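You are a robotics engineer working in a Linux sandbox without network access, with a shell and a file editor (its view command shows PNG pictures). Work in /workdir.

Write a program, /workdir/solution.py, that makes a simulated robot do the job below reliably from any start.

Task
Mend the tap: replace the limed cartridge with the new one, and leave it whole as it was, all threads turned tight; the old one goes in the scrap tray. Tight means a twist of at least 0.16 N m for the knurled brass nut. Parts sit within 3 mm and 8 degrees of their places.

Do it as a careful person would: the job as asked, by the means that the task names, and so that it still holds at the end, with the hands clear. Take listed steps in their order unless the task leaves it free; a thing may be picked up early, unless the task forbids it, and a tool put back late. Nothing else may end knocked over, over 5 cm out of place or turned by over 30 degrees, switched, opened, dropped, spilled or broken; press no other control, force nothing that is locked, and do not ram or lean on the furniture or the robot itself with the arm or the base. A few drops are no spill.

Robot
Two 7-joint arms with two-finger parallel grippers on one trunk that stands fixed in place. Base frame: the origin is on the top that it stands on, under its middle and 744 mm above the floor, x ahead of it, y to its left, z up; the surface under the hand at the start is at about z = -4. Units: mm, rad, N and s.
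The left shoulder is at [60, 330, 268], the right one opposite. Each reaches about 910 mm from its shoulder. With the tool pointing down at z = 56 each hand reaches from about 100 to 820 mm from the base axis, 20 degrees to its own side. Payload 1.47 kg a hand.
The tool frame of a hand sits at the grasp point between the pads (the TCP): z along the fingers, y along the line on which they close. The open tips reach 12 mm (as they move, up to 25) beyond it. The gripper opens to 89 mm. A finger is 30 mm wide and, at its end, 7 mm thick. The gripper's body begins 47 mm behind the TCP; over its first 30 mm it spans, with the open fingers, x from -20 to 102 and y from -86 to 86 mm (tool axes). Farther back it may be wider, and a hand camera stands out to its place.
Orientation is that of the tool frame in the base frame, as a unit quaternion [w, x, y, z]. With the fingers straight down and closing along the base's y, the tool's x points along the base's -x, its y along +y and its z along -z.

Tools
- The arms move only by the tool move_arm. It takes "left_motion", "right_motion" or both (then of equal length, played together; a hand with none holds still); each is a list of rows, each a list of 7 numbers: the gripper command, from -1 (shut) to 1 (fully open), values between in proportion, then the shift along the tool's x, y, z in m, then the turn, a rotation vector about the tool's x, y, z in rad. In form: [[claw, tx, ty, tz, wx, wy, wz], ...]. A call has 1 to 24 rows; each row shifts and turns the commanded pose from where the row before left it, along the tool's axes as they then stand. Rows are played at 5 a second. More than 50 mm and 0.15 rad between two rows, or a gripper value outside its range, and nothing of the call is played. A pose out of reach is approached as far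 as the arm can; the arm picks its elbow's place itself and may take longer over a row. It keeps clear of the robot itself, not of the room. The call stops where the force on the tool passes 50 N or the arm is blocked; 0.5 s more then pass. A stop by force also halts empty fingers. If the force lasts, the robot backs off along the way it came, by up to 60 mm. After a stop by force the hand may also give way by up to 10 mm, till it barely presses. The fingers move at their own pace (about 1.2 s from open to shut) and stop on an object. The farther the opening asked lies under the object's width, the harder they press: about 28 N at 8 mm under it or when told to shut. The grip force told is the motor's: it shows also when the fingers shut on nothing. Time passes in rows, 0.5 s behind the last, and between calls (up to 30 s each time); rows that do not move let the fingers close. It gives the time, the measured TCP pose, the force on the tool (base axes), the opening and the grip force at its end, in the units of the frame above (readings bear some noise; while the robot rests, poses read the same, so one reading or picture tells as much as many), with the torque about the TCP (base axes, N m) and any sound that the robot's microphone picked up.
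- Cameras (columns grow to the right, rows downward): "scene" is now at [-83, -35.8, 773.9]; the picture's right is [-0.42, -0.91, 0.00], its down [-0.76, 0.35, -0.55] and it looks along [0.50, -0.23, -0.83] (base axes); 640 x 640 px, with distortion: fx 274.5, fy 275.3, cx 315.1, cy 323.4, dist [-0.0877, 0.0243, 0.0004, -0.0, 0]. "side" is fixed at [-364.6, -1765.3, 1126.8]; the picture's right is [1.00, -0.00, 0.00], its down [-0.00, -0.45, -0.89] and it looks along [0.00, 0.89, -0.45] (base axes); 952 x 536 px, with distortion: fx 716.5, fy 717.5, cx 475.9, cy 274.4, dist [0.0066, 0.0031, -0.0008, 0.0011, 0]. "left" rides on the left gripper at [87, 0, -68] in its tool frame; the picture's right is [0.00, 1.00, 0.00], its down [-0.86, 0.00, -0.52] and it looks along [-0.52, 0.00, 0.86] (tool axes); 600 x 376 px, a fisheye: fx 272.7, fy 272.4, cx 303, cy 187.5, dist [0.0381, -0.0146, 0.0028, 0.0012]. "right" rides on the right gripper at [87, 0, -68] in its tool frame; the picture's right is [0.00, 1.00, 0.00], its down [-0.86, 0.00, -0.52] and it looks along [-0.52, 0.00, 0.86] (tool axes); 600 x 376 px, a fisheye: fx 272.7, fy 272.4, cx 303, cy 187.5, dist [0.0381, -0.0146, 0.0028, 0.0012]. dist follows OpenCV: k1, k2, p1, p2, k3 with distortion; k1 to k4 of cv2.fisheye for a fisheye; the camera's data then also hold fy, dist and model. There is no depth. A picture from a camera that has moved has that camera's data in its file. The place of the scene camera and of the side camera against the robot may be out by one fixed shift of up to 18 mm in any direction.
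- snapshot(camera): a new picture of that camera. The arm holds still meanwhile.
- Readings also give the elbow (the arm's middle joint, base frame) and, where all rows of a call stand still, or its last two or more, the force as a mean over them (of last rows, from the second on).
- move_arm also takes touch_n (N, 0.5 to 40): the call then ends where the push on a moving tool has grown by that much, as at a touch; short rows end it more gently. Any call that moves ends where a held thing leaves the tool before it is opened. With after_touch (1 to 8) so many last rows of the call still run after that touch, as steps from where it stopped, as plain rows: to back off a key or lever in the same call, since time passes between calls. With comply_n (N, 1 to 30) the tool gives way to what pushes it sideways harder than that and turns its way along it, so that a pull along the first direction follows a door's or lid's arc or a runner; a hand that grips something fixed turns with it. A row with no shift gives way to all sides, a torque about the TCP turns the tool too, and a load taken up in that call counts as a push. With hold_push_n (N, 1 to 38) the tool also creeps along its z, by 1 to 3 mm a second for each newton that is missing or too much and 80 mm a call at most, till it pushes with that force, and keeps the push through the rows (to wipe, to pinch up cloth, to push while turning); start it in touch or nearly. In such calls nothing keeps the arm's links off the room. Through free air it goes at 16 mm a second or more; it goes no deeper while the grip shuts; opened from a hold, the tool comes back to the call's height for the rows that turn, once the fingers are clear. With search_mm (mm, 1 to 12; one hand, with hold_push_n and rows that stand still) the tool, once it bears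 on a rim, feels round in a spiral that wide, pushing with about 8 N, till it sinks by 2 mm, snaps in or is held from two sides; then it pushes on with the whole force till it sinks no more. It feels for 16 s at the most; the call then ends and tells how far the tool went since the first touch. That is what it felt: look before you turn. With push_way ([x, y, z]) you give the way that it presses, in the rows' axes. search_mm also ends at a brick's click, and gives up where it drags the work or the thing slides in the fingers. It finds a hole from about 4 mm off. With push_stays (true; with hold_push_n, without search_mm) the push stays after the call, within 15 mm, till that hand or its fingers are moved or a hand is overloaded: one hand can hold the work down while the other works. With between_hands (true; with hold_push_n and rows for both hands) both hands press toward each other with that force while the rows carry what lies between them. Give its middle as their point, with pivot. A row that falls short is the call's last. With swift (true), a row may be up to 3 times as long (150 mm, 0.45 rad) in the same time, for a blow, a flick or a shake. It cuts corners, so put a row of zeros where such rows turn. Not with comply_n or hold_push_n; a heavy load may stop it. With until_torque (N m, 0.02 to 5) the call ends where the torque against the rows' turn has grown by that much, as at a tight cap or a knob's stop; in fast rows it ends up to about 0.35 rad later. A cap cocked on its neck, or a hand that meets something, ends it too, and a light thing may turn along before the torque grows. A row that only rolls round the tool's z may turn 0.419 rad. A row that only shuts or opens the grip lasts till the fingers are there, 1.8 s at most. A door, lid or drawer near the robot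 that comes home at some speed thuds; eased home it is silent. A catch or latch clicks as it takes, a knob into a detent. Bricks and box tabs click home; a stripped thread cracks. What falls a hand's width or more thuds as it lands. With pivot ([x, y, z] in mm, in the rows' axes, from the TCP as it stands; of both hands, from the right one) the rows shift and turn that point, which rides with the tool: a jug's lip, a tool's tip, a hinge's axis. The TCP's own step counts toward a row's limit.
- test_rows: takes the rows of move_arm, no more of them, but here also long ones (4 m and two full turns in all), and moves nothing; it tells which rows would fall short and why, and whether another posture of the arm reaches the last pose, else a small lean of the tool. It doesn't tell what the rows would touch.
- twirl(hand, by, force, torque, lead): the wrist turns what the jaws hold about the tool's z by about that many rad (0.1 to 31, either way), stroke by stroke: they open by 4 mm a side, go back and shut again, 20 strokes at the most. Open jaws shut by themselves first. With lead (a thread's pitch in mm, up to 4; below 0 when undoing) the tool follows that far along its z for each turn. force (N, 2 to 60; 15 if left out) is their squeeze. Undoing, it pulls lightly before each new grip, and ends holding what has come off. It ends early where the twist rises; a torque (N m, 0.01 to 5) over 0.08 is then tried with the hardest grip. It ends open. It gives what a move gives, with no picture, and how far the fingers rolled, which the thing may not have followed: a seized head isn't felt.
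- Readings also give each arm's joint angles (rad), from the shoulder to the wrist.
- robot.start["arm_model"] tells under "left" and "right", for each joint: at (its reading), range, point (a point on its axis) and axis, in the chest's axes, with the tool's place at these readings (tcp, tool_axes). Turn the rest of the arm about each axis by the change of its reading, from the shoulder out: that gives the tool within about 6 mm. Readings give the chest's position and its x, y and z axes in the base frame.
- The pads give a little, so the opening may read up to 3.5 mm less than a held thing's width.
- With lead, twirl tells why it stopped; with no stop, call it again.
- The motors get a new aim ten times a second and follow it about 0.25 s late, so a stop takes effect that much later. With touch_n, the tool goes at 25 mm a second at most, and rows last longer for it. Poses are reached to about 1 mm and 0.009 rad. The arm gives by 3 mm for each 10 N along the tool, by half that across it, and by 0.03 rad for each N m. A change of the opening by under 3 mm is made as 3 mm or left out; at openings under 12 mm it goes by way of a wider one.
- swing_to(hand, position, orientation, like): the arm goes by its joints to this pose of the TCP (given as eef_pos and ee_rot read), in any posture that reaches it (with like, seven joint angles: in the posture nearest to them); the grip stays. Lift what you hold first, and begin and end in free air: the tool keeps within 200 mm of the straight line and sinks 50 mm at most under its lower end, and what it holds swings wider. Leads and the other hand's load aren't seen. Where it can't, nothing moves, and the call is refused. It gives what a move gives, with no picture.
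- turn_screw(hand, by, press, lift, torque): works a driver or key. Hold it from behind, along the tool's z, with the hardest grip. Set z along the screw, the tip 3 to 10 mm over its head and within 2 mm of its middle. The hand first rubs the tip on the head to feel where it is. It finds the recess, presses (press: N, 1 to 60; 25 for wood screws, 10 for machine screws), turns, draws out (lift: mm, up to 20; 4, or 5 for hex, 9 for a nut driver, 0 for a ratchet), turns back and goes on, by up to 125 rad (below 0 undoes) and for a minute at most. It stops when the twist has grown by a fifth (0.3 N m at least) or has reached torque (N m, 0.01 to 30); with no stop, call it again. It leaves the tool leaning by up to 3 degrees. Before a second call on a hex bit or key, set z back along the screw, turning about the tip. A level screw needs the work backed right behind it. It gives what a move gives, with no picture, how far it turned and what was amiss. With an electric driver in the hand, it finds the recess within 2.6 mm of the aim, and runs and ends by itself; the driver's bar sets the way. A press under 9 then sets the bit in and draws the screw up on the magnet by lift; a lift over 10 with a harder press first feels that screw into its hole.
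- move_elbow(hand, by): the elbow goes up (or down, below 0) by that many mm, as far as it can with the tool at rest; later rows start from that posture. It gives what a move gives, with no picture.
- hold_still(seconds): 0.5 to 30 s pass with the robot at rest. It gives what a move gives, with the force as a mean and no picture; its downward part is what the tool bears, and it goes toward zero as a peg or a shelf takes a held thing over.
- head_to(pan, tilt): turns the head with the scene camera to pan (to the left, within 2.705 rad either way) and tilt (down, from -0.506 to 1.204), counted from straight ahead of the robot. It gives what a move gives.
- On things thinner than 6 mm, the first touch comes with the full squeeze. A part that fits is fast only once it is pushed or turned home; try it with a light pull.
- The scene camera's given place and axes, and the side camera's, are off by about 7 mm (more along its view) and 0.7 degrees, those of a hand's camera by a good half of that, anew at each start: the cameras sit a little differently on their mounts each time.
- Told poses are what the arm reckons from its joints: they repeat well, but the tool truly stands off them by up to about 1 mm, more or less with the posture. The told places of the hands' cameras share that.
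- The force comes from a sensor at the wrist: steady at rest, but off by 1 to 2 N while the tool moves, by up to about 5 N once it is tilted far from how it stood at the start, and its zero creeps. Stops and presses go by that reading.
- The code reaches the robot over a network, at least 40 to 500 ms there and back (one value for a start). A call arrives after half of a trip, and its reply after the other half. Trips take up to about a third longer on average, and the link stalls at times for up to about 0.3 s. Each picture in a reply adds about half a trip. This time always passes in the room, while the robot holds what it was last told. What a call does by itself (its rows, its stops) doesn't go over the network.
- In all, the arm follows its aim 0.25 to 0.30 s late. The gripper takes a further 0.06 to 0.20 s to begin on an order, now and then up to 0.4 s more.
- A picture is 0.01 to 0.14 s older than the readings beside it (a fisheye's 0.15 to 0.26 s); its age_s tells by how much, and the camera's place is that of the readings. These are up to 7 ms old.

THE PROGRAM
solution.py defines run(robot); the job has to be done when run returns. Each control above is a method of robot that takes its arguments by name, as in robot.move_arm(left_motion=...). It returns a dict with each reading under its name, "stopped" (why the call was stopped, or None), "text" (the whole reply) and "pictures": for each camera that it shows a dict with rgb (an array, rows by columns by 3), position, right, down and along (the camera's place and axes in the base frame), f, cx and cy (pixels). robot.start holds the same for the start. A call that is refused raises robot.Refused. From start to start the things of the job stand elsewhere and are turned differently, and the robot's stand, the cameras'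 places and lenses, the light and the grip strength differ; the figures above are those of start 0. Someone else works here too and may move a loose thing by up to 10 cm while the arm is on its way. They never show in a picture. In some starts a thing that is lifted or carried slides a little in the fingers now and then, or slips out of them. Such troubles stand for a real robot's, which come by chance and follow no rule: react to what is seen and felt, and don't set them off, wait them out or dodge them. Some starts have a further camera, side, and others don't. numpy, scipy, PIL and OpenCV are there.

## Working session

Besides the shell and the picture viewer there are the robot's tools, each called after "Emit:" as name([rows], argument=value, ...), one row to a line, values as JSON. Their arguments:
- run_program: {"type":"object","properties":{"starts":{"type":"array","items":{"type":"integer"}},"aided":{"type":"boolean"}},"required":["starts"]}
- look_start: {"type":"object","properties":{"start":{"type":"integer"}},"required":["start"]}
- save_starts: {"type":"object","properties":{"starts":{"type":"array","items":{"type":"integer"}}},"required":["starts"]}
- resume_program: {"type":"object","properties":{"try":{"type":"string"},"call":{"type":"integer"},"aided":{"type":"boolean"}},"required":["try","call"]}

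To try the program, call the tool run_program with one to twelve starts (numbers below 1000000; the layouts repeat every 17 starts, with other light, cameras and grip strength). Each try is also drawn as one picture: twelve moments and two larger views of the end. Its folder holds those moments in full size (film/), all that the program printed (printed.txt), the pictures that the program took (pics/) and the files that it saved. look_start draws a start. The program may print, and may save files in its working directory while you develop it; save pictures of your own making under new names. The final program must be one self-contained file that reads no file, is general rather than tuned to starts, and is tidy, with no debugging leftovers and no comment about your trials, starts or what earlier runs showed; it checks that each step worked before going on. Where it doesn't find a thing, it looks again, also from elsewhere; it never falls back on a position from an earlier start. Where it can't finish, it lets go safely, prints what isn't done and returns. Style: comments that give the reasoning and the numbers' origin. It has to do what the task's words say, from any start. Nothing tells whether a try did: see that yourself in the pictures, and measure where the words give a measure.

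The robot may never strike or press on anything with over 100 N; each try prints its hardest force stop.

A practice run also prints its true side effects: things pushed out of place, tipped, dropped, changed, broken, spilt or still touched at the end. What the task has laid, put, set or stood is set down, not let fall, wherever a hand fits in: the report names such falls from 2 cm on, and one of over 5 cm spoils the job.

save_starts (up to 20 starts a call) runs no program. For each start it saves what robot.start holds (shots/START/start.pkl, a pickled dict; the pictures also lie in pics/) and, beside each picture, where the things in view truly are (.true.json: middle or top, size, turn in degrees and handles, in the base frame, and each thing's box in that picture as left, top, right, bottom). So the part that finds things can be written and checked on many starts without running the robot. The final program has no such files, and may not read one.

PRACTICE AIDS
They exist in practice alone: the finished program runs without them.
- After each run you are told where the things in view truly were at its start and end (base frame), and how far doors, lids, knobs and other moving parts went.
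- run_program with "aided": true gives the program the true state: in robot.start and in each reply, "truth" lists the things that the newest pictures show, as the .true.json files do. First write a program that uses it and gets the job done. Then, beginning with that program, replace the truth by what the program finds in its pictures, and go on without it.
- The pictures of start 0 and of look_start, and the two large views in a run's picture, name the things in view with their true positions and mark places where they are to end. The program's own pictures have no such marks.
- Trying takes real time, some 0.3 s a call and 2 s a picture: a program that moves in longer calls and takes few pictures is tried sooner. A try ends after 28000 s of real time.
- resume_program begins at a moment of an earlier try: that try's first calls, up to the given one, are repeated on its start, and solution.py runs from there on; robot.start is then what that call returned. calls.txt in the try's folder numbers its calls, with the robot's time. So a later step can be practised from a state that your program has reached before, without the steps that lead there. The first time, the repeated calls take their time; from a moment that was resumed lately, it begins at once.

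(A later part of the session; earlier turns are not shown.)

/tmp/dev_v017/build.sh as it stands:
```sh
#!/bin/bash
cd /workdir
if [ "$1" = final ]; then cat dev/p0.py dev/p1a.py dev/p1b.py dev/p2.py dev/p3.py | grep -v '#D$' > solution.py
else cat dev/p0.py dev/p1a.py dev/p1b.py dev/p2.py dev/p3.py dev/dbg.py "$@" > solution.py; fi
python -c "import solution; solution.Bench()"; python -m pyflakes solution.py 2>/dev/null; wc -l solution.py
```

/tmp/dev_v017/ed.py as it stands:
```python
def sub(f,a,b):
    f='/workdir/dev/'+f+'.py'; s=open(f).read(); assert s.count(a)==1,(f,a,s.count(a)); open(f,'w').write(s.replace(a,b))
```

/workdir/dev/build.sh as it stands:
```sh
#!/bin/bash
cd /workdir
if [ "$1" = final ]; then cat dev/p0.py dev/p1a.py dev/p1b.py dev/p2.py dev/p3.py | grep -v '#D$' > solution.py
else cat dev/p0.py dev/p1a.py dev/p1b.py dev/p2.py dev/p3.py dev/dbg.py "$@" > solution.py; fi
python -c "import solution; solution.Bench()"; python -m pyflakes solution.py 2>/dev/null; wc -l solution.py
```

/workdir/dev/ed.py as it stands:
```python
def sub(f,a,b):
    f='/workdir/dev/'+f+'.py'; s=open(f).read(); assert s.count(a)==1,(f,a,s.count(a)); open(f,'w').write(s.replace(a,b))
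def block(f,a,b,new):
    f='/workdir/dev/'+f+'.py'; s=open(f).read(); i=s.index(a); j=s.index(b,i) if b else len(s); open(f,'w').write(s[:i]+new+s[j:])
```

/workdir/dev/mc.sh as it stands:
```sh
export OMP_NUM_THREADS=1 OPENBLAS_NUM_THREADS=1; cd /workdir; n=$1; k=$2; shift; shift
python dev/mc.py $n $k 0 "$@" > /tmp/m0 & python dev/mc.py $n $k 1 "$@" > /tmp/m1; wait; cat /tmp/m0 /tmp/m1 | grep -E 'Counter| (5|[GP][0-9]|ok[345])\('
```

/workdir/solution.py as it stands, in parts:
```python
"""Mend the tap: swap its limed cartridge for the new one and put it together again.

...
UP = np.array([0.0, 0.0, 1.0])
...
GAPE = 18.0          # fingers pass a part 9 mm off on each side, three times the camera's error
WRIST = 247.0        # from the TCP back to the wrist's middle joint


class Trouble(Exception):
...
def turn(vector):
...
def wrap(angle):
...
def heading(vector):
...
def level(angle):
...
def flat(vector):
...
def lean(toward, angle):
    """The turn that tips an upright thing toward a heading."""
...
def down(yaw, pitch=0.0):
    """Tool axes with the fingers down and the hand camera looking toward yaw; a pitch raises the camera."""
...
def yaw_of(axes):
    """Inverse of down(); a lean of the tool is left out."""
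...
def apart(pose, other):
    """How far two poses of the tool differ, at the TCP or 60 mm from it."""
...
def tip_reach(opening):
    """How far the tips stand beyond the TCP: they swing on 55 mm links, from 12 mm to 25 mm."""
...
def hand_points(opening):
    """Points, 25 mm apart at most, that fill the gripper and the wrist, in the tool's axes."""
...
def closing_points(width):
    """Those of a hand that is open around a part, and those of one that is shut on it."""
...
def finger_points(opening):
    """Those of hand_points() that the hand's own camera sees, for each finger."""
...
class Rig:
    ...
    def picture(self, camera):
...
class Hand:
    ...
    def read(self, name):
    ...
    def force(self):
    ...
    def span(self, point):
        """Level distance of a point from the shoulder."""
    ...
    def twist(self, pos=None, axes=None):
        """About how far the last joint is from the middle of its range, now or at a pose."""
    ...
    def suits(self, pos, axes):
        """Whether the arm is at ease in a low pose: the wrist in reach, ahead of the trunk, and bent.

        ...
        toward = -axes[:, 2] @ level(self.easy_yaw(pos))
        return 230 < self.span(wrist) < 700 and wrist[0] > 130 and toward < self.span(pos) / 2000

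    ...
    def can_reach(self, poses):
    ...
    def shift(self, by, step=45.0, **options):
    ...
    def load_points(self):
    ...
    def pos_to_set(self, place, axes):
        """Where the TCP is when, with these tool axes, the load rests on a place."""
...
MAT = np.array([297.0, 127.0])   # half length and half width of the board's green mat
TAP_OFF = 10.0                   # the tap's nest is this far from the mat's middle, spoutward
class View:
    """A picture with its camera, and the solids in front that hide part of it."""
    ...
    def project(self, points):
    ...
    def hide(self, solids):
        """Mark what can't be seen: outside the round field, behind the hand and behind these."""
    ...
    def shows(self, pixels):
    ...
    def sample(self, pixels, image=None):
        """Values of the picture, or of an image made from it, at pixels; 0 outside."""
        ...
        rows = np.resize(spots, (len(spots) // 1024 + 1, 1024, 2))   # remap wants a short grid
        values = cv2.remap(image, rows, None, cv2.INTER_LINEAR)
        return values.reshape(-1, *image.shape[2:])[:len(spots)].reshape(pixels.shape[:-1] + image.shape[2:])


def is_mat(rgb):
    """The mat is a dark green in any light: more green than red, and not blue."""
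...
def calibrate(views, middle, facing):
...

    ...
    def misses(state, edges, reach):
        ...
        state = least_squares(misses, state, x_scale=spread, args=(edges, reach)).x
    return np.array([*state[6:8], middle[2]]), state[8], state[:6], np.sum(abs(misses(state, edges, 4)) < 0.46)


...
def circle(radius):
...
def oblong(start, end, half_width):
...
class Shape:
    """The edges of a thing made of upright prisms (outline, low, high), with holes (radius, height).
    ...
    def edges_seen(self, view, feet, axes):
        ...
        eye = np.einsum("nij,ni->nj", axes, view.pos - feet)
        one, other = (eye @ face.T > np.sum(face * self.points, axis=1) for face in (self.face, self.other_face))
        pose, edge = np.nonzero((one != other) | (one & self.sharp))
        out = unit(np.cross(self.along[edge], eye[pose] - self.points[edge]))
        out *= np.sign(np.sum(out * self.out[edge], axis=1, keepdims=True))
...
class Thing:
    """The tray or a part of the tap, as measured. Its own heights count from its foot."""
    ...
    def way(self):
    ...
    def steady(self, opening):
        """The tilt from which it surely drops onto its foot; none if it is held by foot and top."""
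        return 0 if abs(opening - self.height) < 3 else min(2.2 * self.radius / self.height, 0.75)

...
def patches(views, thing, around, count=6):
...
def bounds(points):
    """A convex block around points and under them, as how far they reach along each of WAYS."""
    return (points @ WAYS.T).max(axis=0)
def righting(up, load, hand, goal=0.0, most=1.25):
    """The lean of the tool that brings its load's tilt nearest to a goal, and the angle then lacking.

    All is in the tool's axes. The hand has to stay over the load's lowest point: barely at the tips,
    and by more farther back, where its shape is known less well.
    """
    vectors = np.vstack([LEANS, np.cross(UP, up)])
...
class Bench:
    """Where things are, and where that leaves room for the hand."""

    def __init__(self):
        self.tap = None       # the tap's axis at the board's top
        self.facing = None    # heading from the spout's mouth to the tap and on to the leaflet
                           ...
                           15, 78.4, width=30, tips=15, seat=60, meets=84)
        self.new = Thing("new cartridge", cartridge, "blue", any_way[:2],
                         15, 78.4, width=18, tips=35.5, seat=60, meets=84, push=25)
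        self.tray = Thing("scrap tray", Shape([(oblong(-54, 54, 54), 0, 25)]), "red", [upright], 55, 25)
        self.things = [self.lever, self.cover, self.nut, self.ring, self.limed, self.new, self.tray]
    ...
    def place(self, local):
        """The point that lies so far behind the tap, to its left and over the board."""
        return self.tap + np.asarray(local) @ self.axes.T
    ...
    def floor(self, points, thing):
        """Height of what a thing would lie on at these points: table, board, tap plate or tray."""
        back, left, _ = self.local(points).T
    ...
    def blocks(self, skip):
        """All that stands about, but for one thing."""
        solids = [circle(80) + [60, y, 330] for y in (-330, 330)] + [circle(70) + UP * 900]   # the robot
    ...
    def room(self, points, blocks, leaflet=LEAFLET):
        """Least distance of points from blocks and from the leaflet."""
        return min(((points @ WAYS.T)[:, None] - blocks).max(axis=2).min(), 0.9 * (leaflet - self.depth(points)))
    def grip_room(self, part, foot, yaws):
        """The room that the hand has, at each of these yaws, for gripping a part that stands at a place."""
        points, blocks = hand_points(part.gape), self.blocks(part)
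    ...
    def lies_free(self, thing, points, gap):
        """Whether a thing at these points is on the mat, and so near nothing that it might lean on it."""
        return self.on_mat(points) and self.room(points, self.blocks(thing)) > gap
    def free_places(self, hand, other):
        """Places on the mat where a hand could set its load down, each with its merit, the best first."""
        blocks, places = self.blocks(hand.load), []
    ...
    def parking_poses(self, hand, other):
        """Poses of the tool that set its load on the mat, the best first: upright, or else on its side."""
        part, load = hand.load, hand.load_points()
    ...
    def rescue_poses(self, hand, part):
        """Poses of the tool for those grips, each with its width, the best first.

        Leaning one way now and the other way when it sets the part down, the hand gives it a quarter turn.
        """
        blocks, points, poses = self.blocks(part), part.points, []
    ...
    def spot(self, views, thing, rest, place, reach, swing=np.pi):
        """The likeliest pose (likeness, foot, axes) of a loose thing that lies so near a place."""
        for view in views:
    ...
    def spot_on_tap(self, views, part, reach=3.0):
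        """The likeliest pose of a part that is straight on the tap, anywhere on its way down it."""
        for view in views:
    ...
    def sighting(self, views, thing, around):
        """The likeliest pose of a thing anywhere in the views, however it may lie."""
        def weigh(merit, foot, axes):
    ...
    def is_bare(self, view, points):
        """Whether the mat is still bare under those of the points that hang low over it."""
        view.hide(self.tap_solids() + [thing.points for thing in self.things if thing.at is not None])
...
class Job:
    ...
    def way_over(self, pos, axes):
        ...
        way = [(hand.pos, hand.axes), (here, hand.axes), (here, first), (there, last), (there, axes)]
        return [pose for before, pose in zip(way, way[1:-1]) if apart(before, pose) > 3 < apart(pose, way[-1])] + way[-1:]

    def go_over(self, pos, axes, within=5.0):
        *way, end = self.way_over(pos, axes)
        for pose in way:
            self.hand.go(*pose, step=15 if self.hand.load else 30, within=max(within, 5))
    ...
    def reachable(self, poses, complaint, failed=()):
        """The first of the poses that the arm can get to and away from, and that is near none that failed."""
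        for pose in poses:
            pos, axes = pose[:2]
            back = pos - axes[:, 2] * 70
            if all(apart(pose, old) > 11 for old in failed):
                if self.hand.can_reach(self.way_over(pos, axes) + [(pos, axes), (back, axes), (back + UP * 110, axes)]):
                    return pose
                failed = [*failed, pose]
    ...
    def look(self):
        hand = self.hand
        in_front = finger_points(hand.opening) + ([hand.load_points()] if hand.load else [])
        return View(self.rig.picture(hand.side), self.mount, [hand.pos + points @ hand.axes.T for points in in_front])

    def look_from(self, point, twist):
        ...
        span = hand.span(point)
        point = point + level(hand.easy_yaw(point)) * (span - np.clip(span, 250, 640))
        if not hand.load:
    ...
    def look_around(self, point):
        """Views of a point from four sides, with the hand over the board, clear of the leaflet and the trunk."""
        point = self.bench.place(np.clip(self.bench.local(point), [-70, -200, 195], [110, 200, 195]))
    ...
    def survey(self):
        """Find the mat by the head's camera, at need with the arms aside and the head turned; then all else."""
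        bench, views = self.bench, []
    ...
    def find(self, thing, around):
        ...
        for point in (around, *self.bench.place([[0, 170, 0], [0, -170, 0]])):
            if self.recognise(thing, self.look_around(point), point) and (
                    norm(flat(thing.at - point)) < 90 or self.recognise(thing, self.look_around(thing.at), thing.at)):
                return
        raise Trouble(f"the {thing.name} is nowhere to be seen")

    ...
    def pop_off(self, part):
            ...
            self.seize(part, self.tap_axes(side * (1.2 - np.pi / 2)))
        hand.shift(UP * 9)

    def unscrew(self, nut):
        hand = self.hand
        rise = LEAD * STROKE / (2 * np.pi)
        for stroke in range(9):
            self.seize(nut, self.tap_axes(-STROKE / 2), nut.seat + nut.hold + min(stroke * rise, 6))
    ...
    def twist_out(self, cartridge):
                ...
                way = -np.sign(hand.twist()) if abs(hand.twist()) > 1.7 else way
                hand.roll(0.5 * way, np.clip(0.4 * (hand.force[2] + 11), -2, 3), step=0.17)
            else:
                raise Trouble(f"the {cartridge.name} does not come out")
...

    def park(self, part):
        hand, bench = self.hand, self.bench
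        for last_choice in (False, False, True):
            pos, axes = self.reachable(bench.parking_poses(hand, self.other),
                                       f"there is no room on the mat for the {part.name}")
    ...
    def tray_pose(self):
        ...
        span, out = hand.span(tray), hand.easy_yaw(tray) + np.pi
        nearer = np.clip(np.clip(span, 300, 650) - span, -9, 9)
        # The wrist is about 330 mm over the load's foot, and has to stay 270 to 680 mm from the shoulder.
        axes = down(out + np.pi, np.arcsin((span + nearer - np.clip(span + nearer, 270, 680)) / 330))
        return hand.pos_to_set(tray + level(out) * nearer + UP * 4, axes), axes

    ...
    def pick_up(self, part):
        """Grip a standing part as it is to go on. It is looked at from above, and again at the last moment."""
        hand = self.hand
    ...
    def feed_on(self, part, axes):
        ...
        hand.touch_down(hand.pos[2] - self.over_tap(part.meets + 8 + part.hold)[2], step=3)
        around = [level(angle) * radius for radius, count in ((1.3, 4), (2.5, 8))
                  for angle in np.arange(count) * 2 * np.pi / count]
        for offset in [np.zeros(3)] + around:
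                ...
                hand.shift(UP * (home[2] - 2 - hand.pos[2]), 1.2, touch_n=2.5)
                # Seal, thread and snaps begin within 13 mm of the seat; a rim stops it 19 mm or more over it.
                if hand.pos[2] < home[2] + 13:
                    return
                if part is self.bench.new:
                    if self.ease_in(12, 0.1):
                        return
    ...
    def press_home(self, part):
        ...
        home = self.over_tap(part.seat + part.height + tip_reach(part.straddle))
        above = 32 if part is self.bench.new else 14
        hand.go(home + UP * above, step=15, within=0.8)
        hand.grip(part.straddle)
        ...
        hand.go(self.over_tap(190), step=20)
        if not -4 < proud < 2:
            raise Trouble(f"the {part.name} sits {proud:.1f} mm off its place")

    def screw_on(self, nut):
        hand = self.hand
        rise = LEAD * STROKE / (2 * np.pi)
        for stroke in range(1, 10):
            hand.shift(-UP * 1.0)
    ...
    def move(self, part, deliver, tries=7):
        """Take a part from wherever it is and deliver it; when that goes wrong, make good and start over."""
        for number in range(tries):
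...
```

```bash
cd /workdir && mkdir -p dev/old/v2 && cp dev/p*.py dev/old/v2/ && python - <<'E'
exec(open('dev/ed.py').read())
sub('p1a','''        values = cv2.remap(image, rows, None, cv2.INTER_LINEAR)
        return values.reshape(-1, *image.shape[2:])[:len(spots)].reshape(pixels.shape[:-1] + image.shape[2:])
''','''        values = cv2.remap(image, rows, None, cv2.INTER_LINEAR).reshape(-1, *image.shape[2:])
        return values[:len(spots)].reshape(pixels.shape[:-1] + image.shape[2:])
''')
sub('p1a','''    return np.array([*state[6:8], middle[2]]), state[8], state[:6], np.sum(abs(misses(state, edges, 4)) < 0.46)
''','''    fitted = np.sum(abs(misses(state, edges, 4)) < np.arctan(0.5))
    return np.array([*state[6:8], middle[2]]), state[8], state[:6], fitted
''')
sub('p1b','''        one, other = (eye @ face.T > np.sum(face * self.points, axis=1) for face in (self.face, self.other_face))
''','''        one, other = (eye @ face.T > np.sum(face * self.points, axis=1)
                      for face in (self.face, self.other_face))
''')
sub('p1b','''        """The tilt from which it surely drops onto its foot; none if it is held by foot and top."""
''','''        """The tilt up to which its weight is over its foot; none if it is held by foot and top."""
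''')
E
cat > dev/p2.py <<'E'
# ---------------------------------------------------------------- the bench

STEM_TOP = 138.4     # the highest point of the tap without its lever
LEAFLET = 150.0      # its foot is at least this far behind the tap, just beyond the board
WAYS = np.vstack([circle(1), UP])
LEANS = np.vstack([circle(angle)[::6] for angle in np.arange(0, 1.25, 0.05)])   # as rotation vectors


def best_first(entries):
    return sorted(entries, key=lambda entry: -entry[0])


def bounds(points):
    """A convex block around points and under them, as how far they reach along each of WAYS."""
    return (points @ WAYS.T).max(axis=0)


def righting(up, load, hand, goal=0.0, most=1.25):
    """The lean of the tool that brings its load's tilt nearest to a goal, and the angle then lacking.

    All is in the tool's axes. The hand has to stay over the load's lowest point: barely at the tips,
    and by more farther back, where its shape is known less well.
    """
    vectors = np.vstack([LEANS, np.cross(UP, up)])
    vectors = vectors[norm(vectors, axis=1) < most + 0.01]
    verticals = -turn(vectors)[:, 2]
    lacking = abs(np.arccos(np.clip(verticals @ up, -1, 1)) - goal)
    heights = verticals @ load.T
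    margins = 0.12 * (hand[:, 2].max() - hand[:, 2])
    spare = (verticals @ hand.T - margins).min(axis=1) - heights.min(axis=1)
    on_end = np.ptp(heights, axis=1) > np.ptp(load @ up) + 28   # so a lever would fall from high up
    best = np.argmin(lacking + 0.1 * norm(vectors, axis=1) - np.minimum(spare, 0) + 2 * on_end)
    return turn(vectors[best]), lacking[best]


class Bench:
    """Where things are, and where that leaves room for the hand.

    Merits of places and poses count in mm of room; the other terms weigh a wish against that.
    """

    def __init__(self):
        self.tap = None       # the tap's axis at the board's top
        self.facing = None    # heading from the spout's mouth to the tap and on to the leaflet
        self.bare = []        # views from before any part came off the tap
        self.used = []        # places chosen before for setting a part down
        upright, on_side, inverted = (turn([angle, 0, 0]) for angle in (0, np.pi / 2, np.pi))
        any_way = [upright, on_side, inverted]
        # A loose lever tips till the end of its arm bears.
        tipped = [lean(0, 0.23), upright, lean(0, 0.11) @ on_side, lean(0, 0.11) @ on_side.T, inverted]
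        # The shapes are a little smaller than the parts where those have rounded edges.
        lever = Shape([(circle(15.5), 0, 24.5), (oblong(10, 74, 7.7), 14.5, 23.5)])
        cover = Shape([(circle(26.5), 0, 42)], [(10, 44), (24, 0)])
        nut = Shape([(circle(22.5), 0, 35.5)], [(9.5, 35.5), (18.5, 0)])
        ring = Shape([(circle(14.5), 0, 11)], [(9, 11), (9, 0)])
        cartridge = Shape([(circle(15), 0, 34), (circle(9), 34, 54), (circle(5), 54, 78)], tinted_to=54)
        self.lever = Thing("lever", lever, "black", tipped, 16, 25,
                           width=32, tips=2.5, seat=119.5, meets=STEM_TOP, push=44)
        self.cover = Thing("cover", cover, "chrome", any_way, 28, 44,
                           width=56, tips=10, seat=70, meets=109, straddle=28, push=36)
        self.nut = Thing("nut", nut, "brass", any_way, 23.5, 36,
                         width=47, tips=5, seat=73, meets=105, straddle=28)
        self.ring = Thing("ring", ring, "red", any_way[:2], 14.5, 11,
                          width=29, tips=1.2, seat=94, meets=114, straddle=22, push=5)
        self.limed = Thing("limed cartridge", cartridge, "lime", any_way[:2], 15, 78.4,
                           width=30, tips=15, seat=60, meets=84)
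        self.new = Thing("new cartridge", cartridge, "blue", any_way[:2], 15, 78.4,
                         width=18, tips=35.5, seat=60, meets=84, push=25)
        self.tray = Thing("scrap tray", Shape([(oblong(-54, 54, 54), 0, 25)]), "red", [upright], 55, 25)
        self.things = [self.lever, self.cover, self.nut, self.ring, self.limed, self.new, self.tray]

    @property
    def axes(self):
        return turn(UP * self.facing)

    def place(self, local):
        """The point that lies so far behind the tap, to its left and over the board."""
        return self.tap + np.asarray(local) @ self.axes.T

    def local(self, points):
        return (points - self.tap) @ self.axes

    def on_tap(self, point):
        return norm(flat(point - self.tap)) < 30 and point[2] > self.tap[2] + 50

    def on_mat(self, points):
        return np.all(abs(self.local(points)[:, :2] - [TAP_OFF, 0]) < MAT[::-1] + 3)

    def in_tray(self, points):
        return abs((points - self.tray.at) @ self.tray.axes)[..., :2].max(axis=-1) < self.tray.radius + 1

    def floor(self, points, thing):
        """Height of what a thing would lie on at these points: table, board, tap plate or tray."""
        back, left, _ = self.local(points).T
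        # A thing on the table has its middle well outside the board, so 8 mm are allowed for error.
        height = np.where((abs(left) < 308) & (abs(back - TAP_OFF) < 138), 0, -12)
        height = self.tap[2] + np.where(np.maximum(abs(back), abs(left)) < 52, 8, height)
        if thing is self.tray or self.tray.at is None:
            return height
        return np.where(self.in_tray(points), self.tray.at[2] + 4, height)

    # ------------------------------------------------------------ room for the hand

    def blocks(self, skip):
        """All that stands about, but for one thing."""
        solids = [circle(80) + [60, y, 330] for y in (-330, 330)] + [circle(70) + UP * 900]   # the robot
        solids += map(self.place, (circle(29) + UP * 84,                 # the tap's body
                                   oblong(-102, 0, 12) + UP * 62,        # its spout
                                   oblong(-50, 50, 50) + UP * 8,         # its plate
                                   circle(15) + [-25, 260, 14]))         # a small block on the board
        solids += [self.place(oblong(-15, 15, 15) + stop) for stop in oblong(-45, 45, 45) + UP * 8]
        solids += [thing.points for thing in self.things if thing is not skip and thing.at is not None]
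        return np.array([bounds(points) for points in solids])

    def depth(self, points):
        """How far behind the tap the foot of the leaning leaflet has to be to leave room for points."""
        back, _, up = self.local(points).T
        return np.minimum(back - 0.45 * up, 405 - up).max()   # over its top, 255 mm high, anything fits

    def room(self, points, blocks, leaflet=LEAFLET):
        """Least distance of points from blocks and from the leaflet."""
        from_blocks = ((points @ WAYS.T)[:, None] - blocks).max(axis=2).min()
        return min(from_blocks, 0.9 * (leaflet - self.depth(points)))

    def grip_room(self, part, foot, yaws):
        """The room that the hand has, at each of these yaws, for gripping a part that stands at a place."""
        points, blocks = hand_points(part.gape), self.blocks(part)
        return np.array([self.room(foot + UP * part.hold + points @ down(yaw).T, blocks) for yaw in yaws])

    def lies_free(self, thing, points, gap):
        """Whether a thing at these points is on the mat, and so near nothing that it might lean on it."""
        return self.on_mat(points) and self.room(points, self.blocks(thing)) > gap

    def free_places(self, hand, other):
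        """Places on the mat where a hand could set its load down, each with its merit, the best first."""
        blocks, places = self.blocks(hand.load), []
        for local in product(range(-80, 101, 20), range(-240, 241, 20), [0]):
            place = self.place(local)
            free = self.room(place[None], blocks) - hand.load.radius
            if NEAR + 10 < hand.span(place) < FAR - 20 and free > 20:
                # A part that may topple or roll needs mat around it; and the other arm needs room.
                edge = MAT[1] - abs(local[0] - TAP_OFF)
                cramp = max(0, 270 - other.span(place), 270 - norm(flat(other.pos - place)))
                again = sum(norm(place - old) < 30 for old in self.used)
                places.append((0.5 * min(free, 55) + 0.15 * min(edge, 70) - 0.03 * norm(local)
                               - 0.5 * cramp - 10 * again, place))
        return best_first(places)

    def parking_poses(self, hand, other):
        """Poses of the tool that set its load on the mat, the best first: upright, or else on its side."""
        part, load = hand.load, hand.load_points()
        up, fingers = hand.grasp[1] @ part.rests[0][2], closing_points(hand.opening)
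        blocks, places = self.blocks(part), self.free_places(hand, other)

        def rated(some_places, leaning, on_side):
            for merit, place in some_places:
                yaws = hand.yaws(place)
                merit += 15 * np.mean(self.grip_room(part, place, yaws) > 15)
                for yaw in yaws:
                    axes = down(yaw) @ leaning
                    pos = hand.pos_to_set(place, axes)
                    points = pos + load @ axes.T
                    room = min(self.room(pos + fingers @ axes.T, blocks), self.room(points, blocks) - 10)
                    if room > 0 and self.on_mat(points) and hand.suits(pos, axes):
                        # The next grip stands it up if the hand camera can be raised over its top end.
                        then = down(heading(-axes @ up), 0.4)
                        ready = (on_side and hand.suits(pos, then)
                                 and self.room(pos + fingers @ then.T, blocks) > 0)
                        turning = abs(wrap(yaw - yaw_of(hand.axes)))
                        yield merit + min(room, 30) + 20 * ready - 3 * turning, pos, axes

        for goal, most in product((0, np.pi / 2), (1.25, 0.7, 0.35)):
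            leaning, lacking = righting(up, load, fingers, goal, most)
            if goal or lacking < part.steady(hand.opening):
                for first in range(0, len(places), 25):   # in lots, as the first mostly does
                    for pose in best_first(rated(places[first:first + 25], leaning, goal > 0)):
                        yield pose[1:]

    def rescue_grips(self, hand, part):
        """Ways to grip a part that lies anyhow: the point, the part's width there, the yaws that suit."""
        top, either_way = part.axes[:, 2], np.array([0, np.pi])
        # High on the part, so that the fingers' corners are off the mat when it stands again.
        point = part.at + top * min(0.62 * part.height, 25)
        if part is not self.lever:
            if abs(top[2]) > 0.99:
                return [(point, 2 * part.radius, hand.yaws(point)[::2])]
            along = heading(top) + either_way
            # What has rolled up against something can still be taken by its ends.
            by_ends = [(part.middle, part.height, along + np.pi / 2)] if abs(top[2]) < 0.2 else []
            return [(point, 2 * part.radius, along)] + by_ends
        along = part.way + either_way
        arm = [part.at + part.axes @ [reach, 0, 19] for reach in (62, 40)]   # 15 mm wide and 9 mm thick
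        if abs(top[2]) < 0.5:
            # Held by the flats of its arm, it lets the hand lean farthest.
            return [(end + UP * 2, 9, along) for end in arm] + [(part.middle, part.height, along)]
        by_hub = [(point, part.width, np.r_[along, along - 0.4, along + 0.4])]
        # On its back it has to be turned about its arm.
        across = [(part.at, part.width, along + np.pi / 2)] if top[2] < 0 else []
        return by_hub + [(end, 15, along) for end in arm] + across

    def grip_flaws(self, part, point, width, pos, axes):
        """What speaks against a grip: that it is shallow or skew, or can't stand the part up."""
        shallow = max((point - pos) @ axes[:, 2] - tip_reach(width) + 10, 0)
        skew = np.arcsin(min(abs(axes[:, 1] @ part.axes[:, 2]), 1))
        flaws = 0.6 * shallow + (width + 30) * min(skew, np.pi / 2 - skew)
        if part is self.limed:   # it may lie in the tray
            return flaws
        up = part.axes @ part.rests[0][2] @ axes
        _, lacking = righting(up, (part.points - pos) @ axes, closing_points(width))
        return flaws + 8 * lacking + 8 * (lacking > part.steady(width) - 0.06)

    def rescue_poses(self, hand, part):
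        """Poses of the tool for those grips, each with its width, the best first.

        Leaning one way now and the other way to set the part down, the hand gives it a quarter turn.
        """
        blocks, points, poses = self.blocks(part), part.points, []
        leaflet = max(LEAFLET, self.depth(points))
        if points[:, 2].min() < self.tap[2] - 4:   # it reaches down to the table, so the board is in the way
            blocks = np.vstack([blocks, bounds(self.place(oblong(TAP_OFF - 130, TAP_OFF + 130, 300)))])
        for point, width, yaws in self.rescue_grips(hand, part):
            fingers = closing_points(width)
            for yaw, pitch, roll, aside, rise in product(
                    yaws, (-0.4, -0.2, 0, 0.4, 0.8), (0, -0.3, 0.3), (0, -7, 7), (0, 4)):
                axes = down(yaw, pitch) @ turn([roll, 0, 0])
                pos = point + axes @ [aside, 0, 10 - tip_reach(width)]
                # The tips stay over what the part lies on, and over a lever's arm that runs under them.
                along, across, _ = abs((points - point) @ down(yaw)).T
                under = max([points[:, 2].min(), *points[(along < 20) & (across > width / 2 + 3), 2]])
                too_low = max(under + 1.5 - pos[2] - (fingers @ axes[2]).min(), 0)
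                pos += axes[:, 2] / axes[2, 2] * (too_low + rise)
                room = self.room(pos + fingers @ axes.T, blocks, leaflet)
                # Hand and blocks are modelled a few mm too large, and a touch stops the hand.
                if room > -8 and hand.suits(pos, axes):
                    strain = np.abs([pitch, roll, aside, hand.twist(pos, axes)]) @ [3, 15, 0.3, 0.3]
                    flaws = self.grip_flaws(part, point, width, pos, axes)
                    poses.append((min(room, 6) + 3 * min(room, 0) - strain - flaws, pos, axes, width))
        return [pose[1:] for pose in best_first(poses)]

    # ------------------------------------------------------------ what the pictures show

    def tap_solids(self):
        return [self.place(np.vstack([outline + UP * low, outline + UP * high])) for outline, low, high
                in ((circle(28), 8, 114), (circle(6), 114, STEM_TOP), (oblong(-100, 0, 11), 30, 60))]

    def spot(self, views, thing, rest, place, reach, swing=np.pi):
        """The likeliest pose (likeness, foot, axes) of a loose thing that lies so near a place."""
        for view in views:
            view.hide(self.tap_solids())
        round_from_above = thing not in (self.lever, self.tray) and abs(rest[2, 2]) > 0.9
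        return fit(views, thing, rest, place, reach, 0 if round_from_above else swing, self.floor)

    def spot_on_tap(self, views, part, reach=3.0):
        """The likeliest pose of a part that is straight on the tap, anywhere on its way down it."""
        for view in views:
            view.hide([])
        middle = self.tap + UP * (part.seat + part.meets) / 2 + part.shape.middle
        return fit(views, part, np.eye(3), middle, reach, np.pi if part is self.lever else 0,
                   play=(part.meets - part.seat) / 2 + 7)

    def sighting(self, views, thing, around):
        """The likeliest pose of a thing anywhere in the views, however it may lie."""
        def weigh(merit, foot, axes):
            # What looked the same before the part came off is something else.
            if thing not in (self.new, self.tray):
                merit -= max(likeness(self.bare, thing, foot[None], axes[None])[0] - 0.2, 0)
            # So are the leaflet's drawings.
            return merit - (self.local(foot)[0] > LEAFLET + 60), foot, axes

        for view in views + self.bare:
            view.hide(self.tap_solids())
        guesses = product(thing.rests, patches(views, thing, flat(around) + UP * self.tap[2]))
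        reach = max(16.0, thing.height / 3)   # a cartridge's colour is at one end of it
        lying = best_first(weigh(*self.spot(views, thing, *guess, reach)) for guess in guesses)[0]
        if thing is self.tray:
            return lying
        (_, foot, axes), middle, askew = lying, thing.shape.middle, []
        if not self.lies_free(thing, foot + thing.shape.points @ axes.T, 8):
            askew.append(weigh(*fit(views, thing, axes, foot + axes @ middle, 5, 0.2, play=14, tilt=0.6)))
        straight = self.spot_on_tap(views, thing)
        # It may also be cocked on the stem, or wedged in the neck.
        for rest, reach in ((np.eye(3), 10), (thing.rests[-1], 25)):
            perch = self.tap + UP * (thing.meets + 10 + abs(rest[2] @ middle))
            askew.append(fit(views, thing, rest, perch, reach, np.pi, play=30, tilt=0.6))
        # With more freedom any pose fits a little better, so one that is askew has to be clearly better.
        return best_first([lying, straight] + [(merit - 0.07, *pose) for merit, *pose in askew])[0]

    def is_bare(self, view, points):
        """Whether the mat is still bare under those of the points that hang low over it."""
        view.hide(self.tap_solids() + [thing.points for thing in self.things if thing.at is not None])
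        local = self.local(points)
        back, left, up = local.T
        on_green = ((abs(back - TAP_OFF) < MAT[1] - 6) & (abs(left) < 240)
                    & (np.maximum(abs(back), abs(left)) > 70))
        pixels = view.project(self.place(flat(local[on_green & (up < 80)])))
        return np.sum(view.shows(pixels) & ~is_mat(view.sample(pixels))) < 4


E
python - <<'E'
exec(open('/workdir/dev/ed.py').read())
sub('p0','''WRIST = 247.0        # from the TCP back to the wrist's middle joint
''','''WRIST = 247.0        # from the TCP back to the wrist's middle joint
NEAR, FAR = 270.0, 680.0   # level distances from the shoulder between which that joint moves freely
''')
sub('p0','230 < self.span(wrist) < 700 and wrist[0] > 130 and toward < self.span(pos) / 2000','''(NEAR - 40 < self.span(wrist) < FAR + 20 and wrist[0] > 130
                and toward < self.span(pos) / 2000)''')
sub('p3','''        return [pose for before, pose in zip(way, way[1:-1]) if apart(before, pose) > 3 < apart(pose, way[-1])] + way[-1:]
''','''        return [pose for before, pose in zip(way, way[1:-1])
                if min(apart(before, pose), apart(pose, way[-1])) > 3] + way[-1:]
''')
sub('p3','''        """The first of the poses that the arm can get to and away from, and that is near none that failed."""
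''','''        """The first of the poses that the arm can get to and away from, and is near none that failed."""
''')
sub('p3','''            if all(apart(pose, old) > 11 for old in failed):
                if self.hand.can_reach(self.way_over(pos, axes) + [(pos, axes), (back, axes), (back + UP * 110, axes)]):
''','''            in_and_out = [(point, axes) for point in (pos, back, back + UP * 110)]
            if all(apart(pose, old) > 11 for old in failed):
                if self.hand.can_reach(self.way_over(pos, axes) + in_and_out):
''')
sub('p3','''        in_front = finger_points(hand.opening) + ([hand.load_points()] if hand.load else [])
        return View(self.rig.picture(hand.side), self.mount, [hand.pos + points @ hand.axes.T for points in in_front])
''','''        solids = finger_points(hand.opening) + ([hand.load_points()] if hand.load else [])
        in_front = [hand.pos + points @ hand.axes.T for points in solids]
        return View(self.rig.picture(hand.side), self.mount, in_front)
''')
sub('p3','np.clip(span, 250, 640)','np.clip(span, NEAR - 20, FAR - 40)')
sub('p3','"""Views of a point from four sides, with the hand over the board, clear of the leaflet and the trunk."""','"""Views of a point from four sides, with the hand over the board, clear of leaflet and trunk."""')
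sub('p3','''"""Find the mat by the head's camera, at need with the arms aside and the head turned; then all else."""''','''"""Find the mat by the head's camera, at need with arms aside and head turned; then all else."""''')
sub('p3','''            if self.recognise(thing, self.look_around(point), point) and (
                    norm(flat(thing.at - point)) < 90 or self.recognise(thing, self.look_around(thing.at), thing.at)):
                return
''','''            if self.recognise(thing, self.look_around(point), point):
                near = norm(flat(thing.at - point)) < 90
                if near or self.recognise(thing, self.look_around(thing.at), thing.at):
                    return
''')
sub('p3','''        nearer = np.clip(np.clip(span, 300, 650) - span, -9, 9)
        # The wrist is about 330 mm over the load's foot, and has to stay 270 to 680 mm from the shoulder.
        axes = down(out + np.pi, np.arcsin((span + nearer - np.clip(span + nearer, 270, 680)) / 330))
''','''        nearer = np.clip(np.clip(span, NEAR + 30, FAR - 30) - span, -9, 9)
        # The wrist is about 330 mm over the load's foot.
        axes = down(out + np.pi, np.arcsin((span + nearer - np.clip(span + nearer, NEAR, FAR)) / 330))
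''')
sub('p3','"""Grip a standing part as it is to go on. It is looked at from above, and again at the last moment."""','"""Grip a standing part as it is to go on, after a look from above and one at the last moment."""')
sub('p3','# Seal, thread and snaps begin within 13 mm of the seat; a rim stops it 19 mm or more over it.','# Seal, thread and snaps begin within 13 mm of the seat; rims are 19 mm or more over it.')
sub('p3','"""Take a part from wherever it is and deliver it; when that goes wrong, make good and start over."""','"""Take a part from wherever it is and deliver it; if that goes wrong, make good and start over."""')
# origins of further numbers
sub('p3','''        hand.shift(UP * 9)
''','''        hand.shift(UP * 9)   # past the snap, with the arm's give
''')
sub('p3','''    def unscrew(self, nut):
        hand = self.hand
''','''    def unscrew(self, nut):
        """Its thread is three turns long, which takes five strokes."""
        hand = self.hand
''')
sub('p3','''                hand.roll(0.5 * way, np.clip(0.4 * (hand.force[2] + 11), -2, 3), step=0.17)
''','''                # The rise keeps the pull at 11 N; the tap weighs 14 N or more.
                hand.roll(0.5 * way, np.clip(0.4 * (hand.force[2] + 11), -2, 3), step=0.17)
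''')
sub('p3','''    def screw_on(self, nut):
        hand = self.hand
''','''    def screw_on(self, nut):
        """Long strokes till it turns stiffly, then small steps till the wrist reads the twist for tight."""
        hand = self.hand
''')
sub('p3','''        if not -4 < proud < 2:
''','''        if not -4 < proud < 2:   # 3 mm are allowed, less 1 mm for the arm's error
''')
sub('p3','''        above = 32 if part is self.bench.new else 14
''','''        above = 32 if part is self.bench.new else 14   # more than it may still stand proud
''')
sub('p3','''        around = [level(angle) * radius for radius, count in ((1.3, 4), (2.5, 8))
''','''        # The parts have about 1 mm of play, so these cover 3 mm to all sides.
        around = [level(angle) * radius for radius, count in ((1.3, 4), (2.5, 8))
''')
sub('p3','''                if part is self.bench.new:
                    if self.ease_in''','''                if part is self.bench.new:   # its seal takes a firm push and a turn
                    if self.ease_in''')
sub('p3','''    def park(self, part):
        hand, bench = self.hand, self.bench
''','''    def park(self, part):
        """Set a part down on the mat, at a place that a look shows to be free."""
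        hand, bench = self.hand, self.bench
''')
sub('p3','''    def go_over(self, pos, axes, within=5.0):
''','''    def go_over(self, pos, axes, within=5.0):
        """With a load at half pace, so that it wouldn't fly far if it slipped."""
''')
E
dev/build.sh final; awk 'length>109 && !/#D$/ {print FILENAME":"FNR": "$0}' dev/p*.py; grep -n "say\|#D\|seen(" solution.py; bash dev/mc.sh new 3
```

```text
1551 solution.py
519:    def edges_seen(self, view, feet, axes):
591:        pose, pixels, out, outline = thing.shape.edges_seen(view, feet, axes)
10 r 2,139 60,220 80,120 -40,100 | ok3(1,3s) ok1(-14,1s) ok2(1,2s)
20 r 22,139 60,220 60,-240 -79,200 | ok1(5,1s) ok3(8,4s) ok1(-1,1s)
Counter({'ok1': 17, 'ok2': 11, 'ok3': 2})
16 r 2,139 60,220 80,120 80,-120 | ok3(5,4s) ok2(6,2s) ok1(4,1s)
Counter({'ok1': 18, 'ok2': 11, 'ok3': 1})
```

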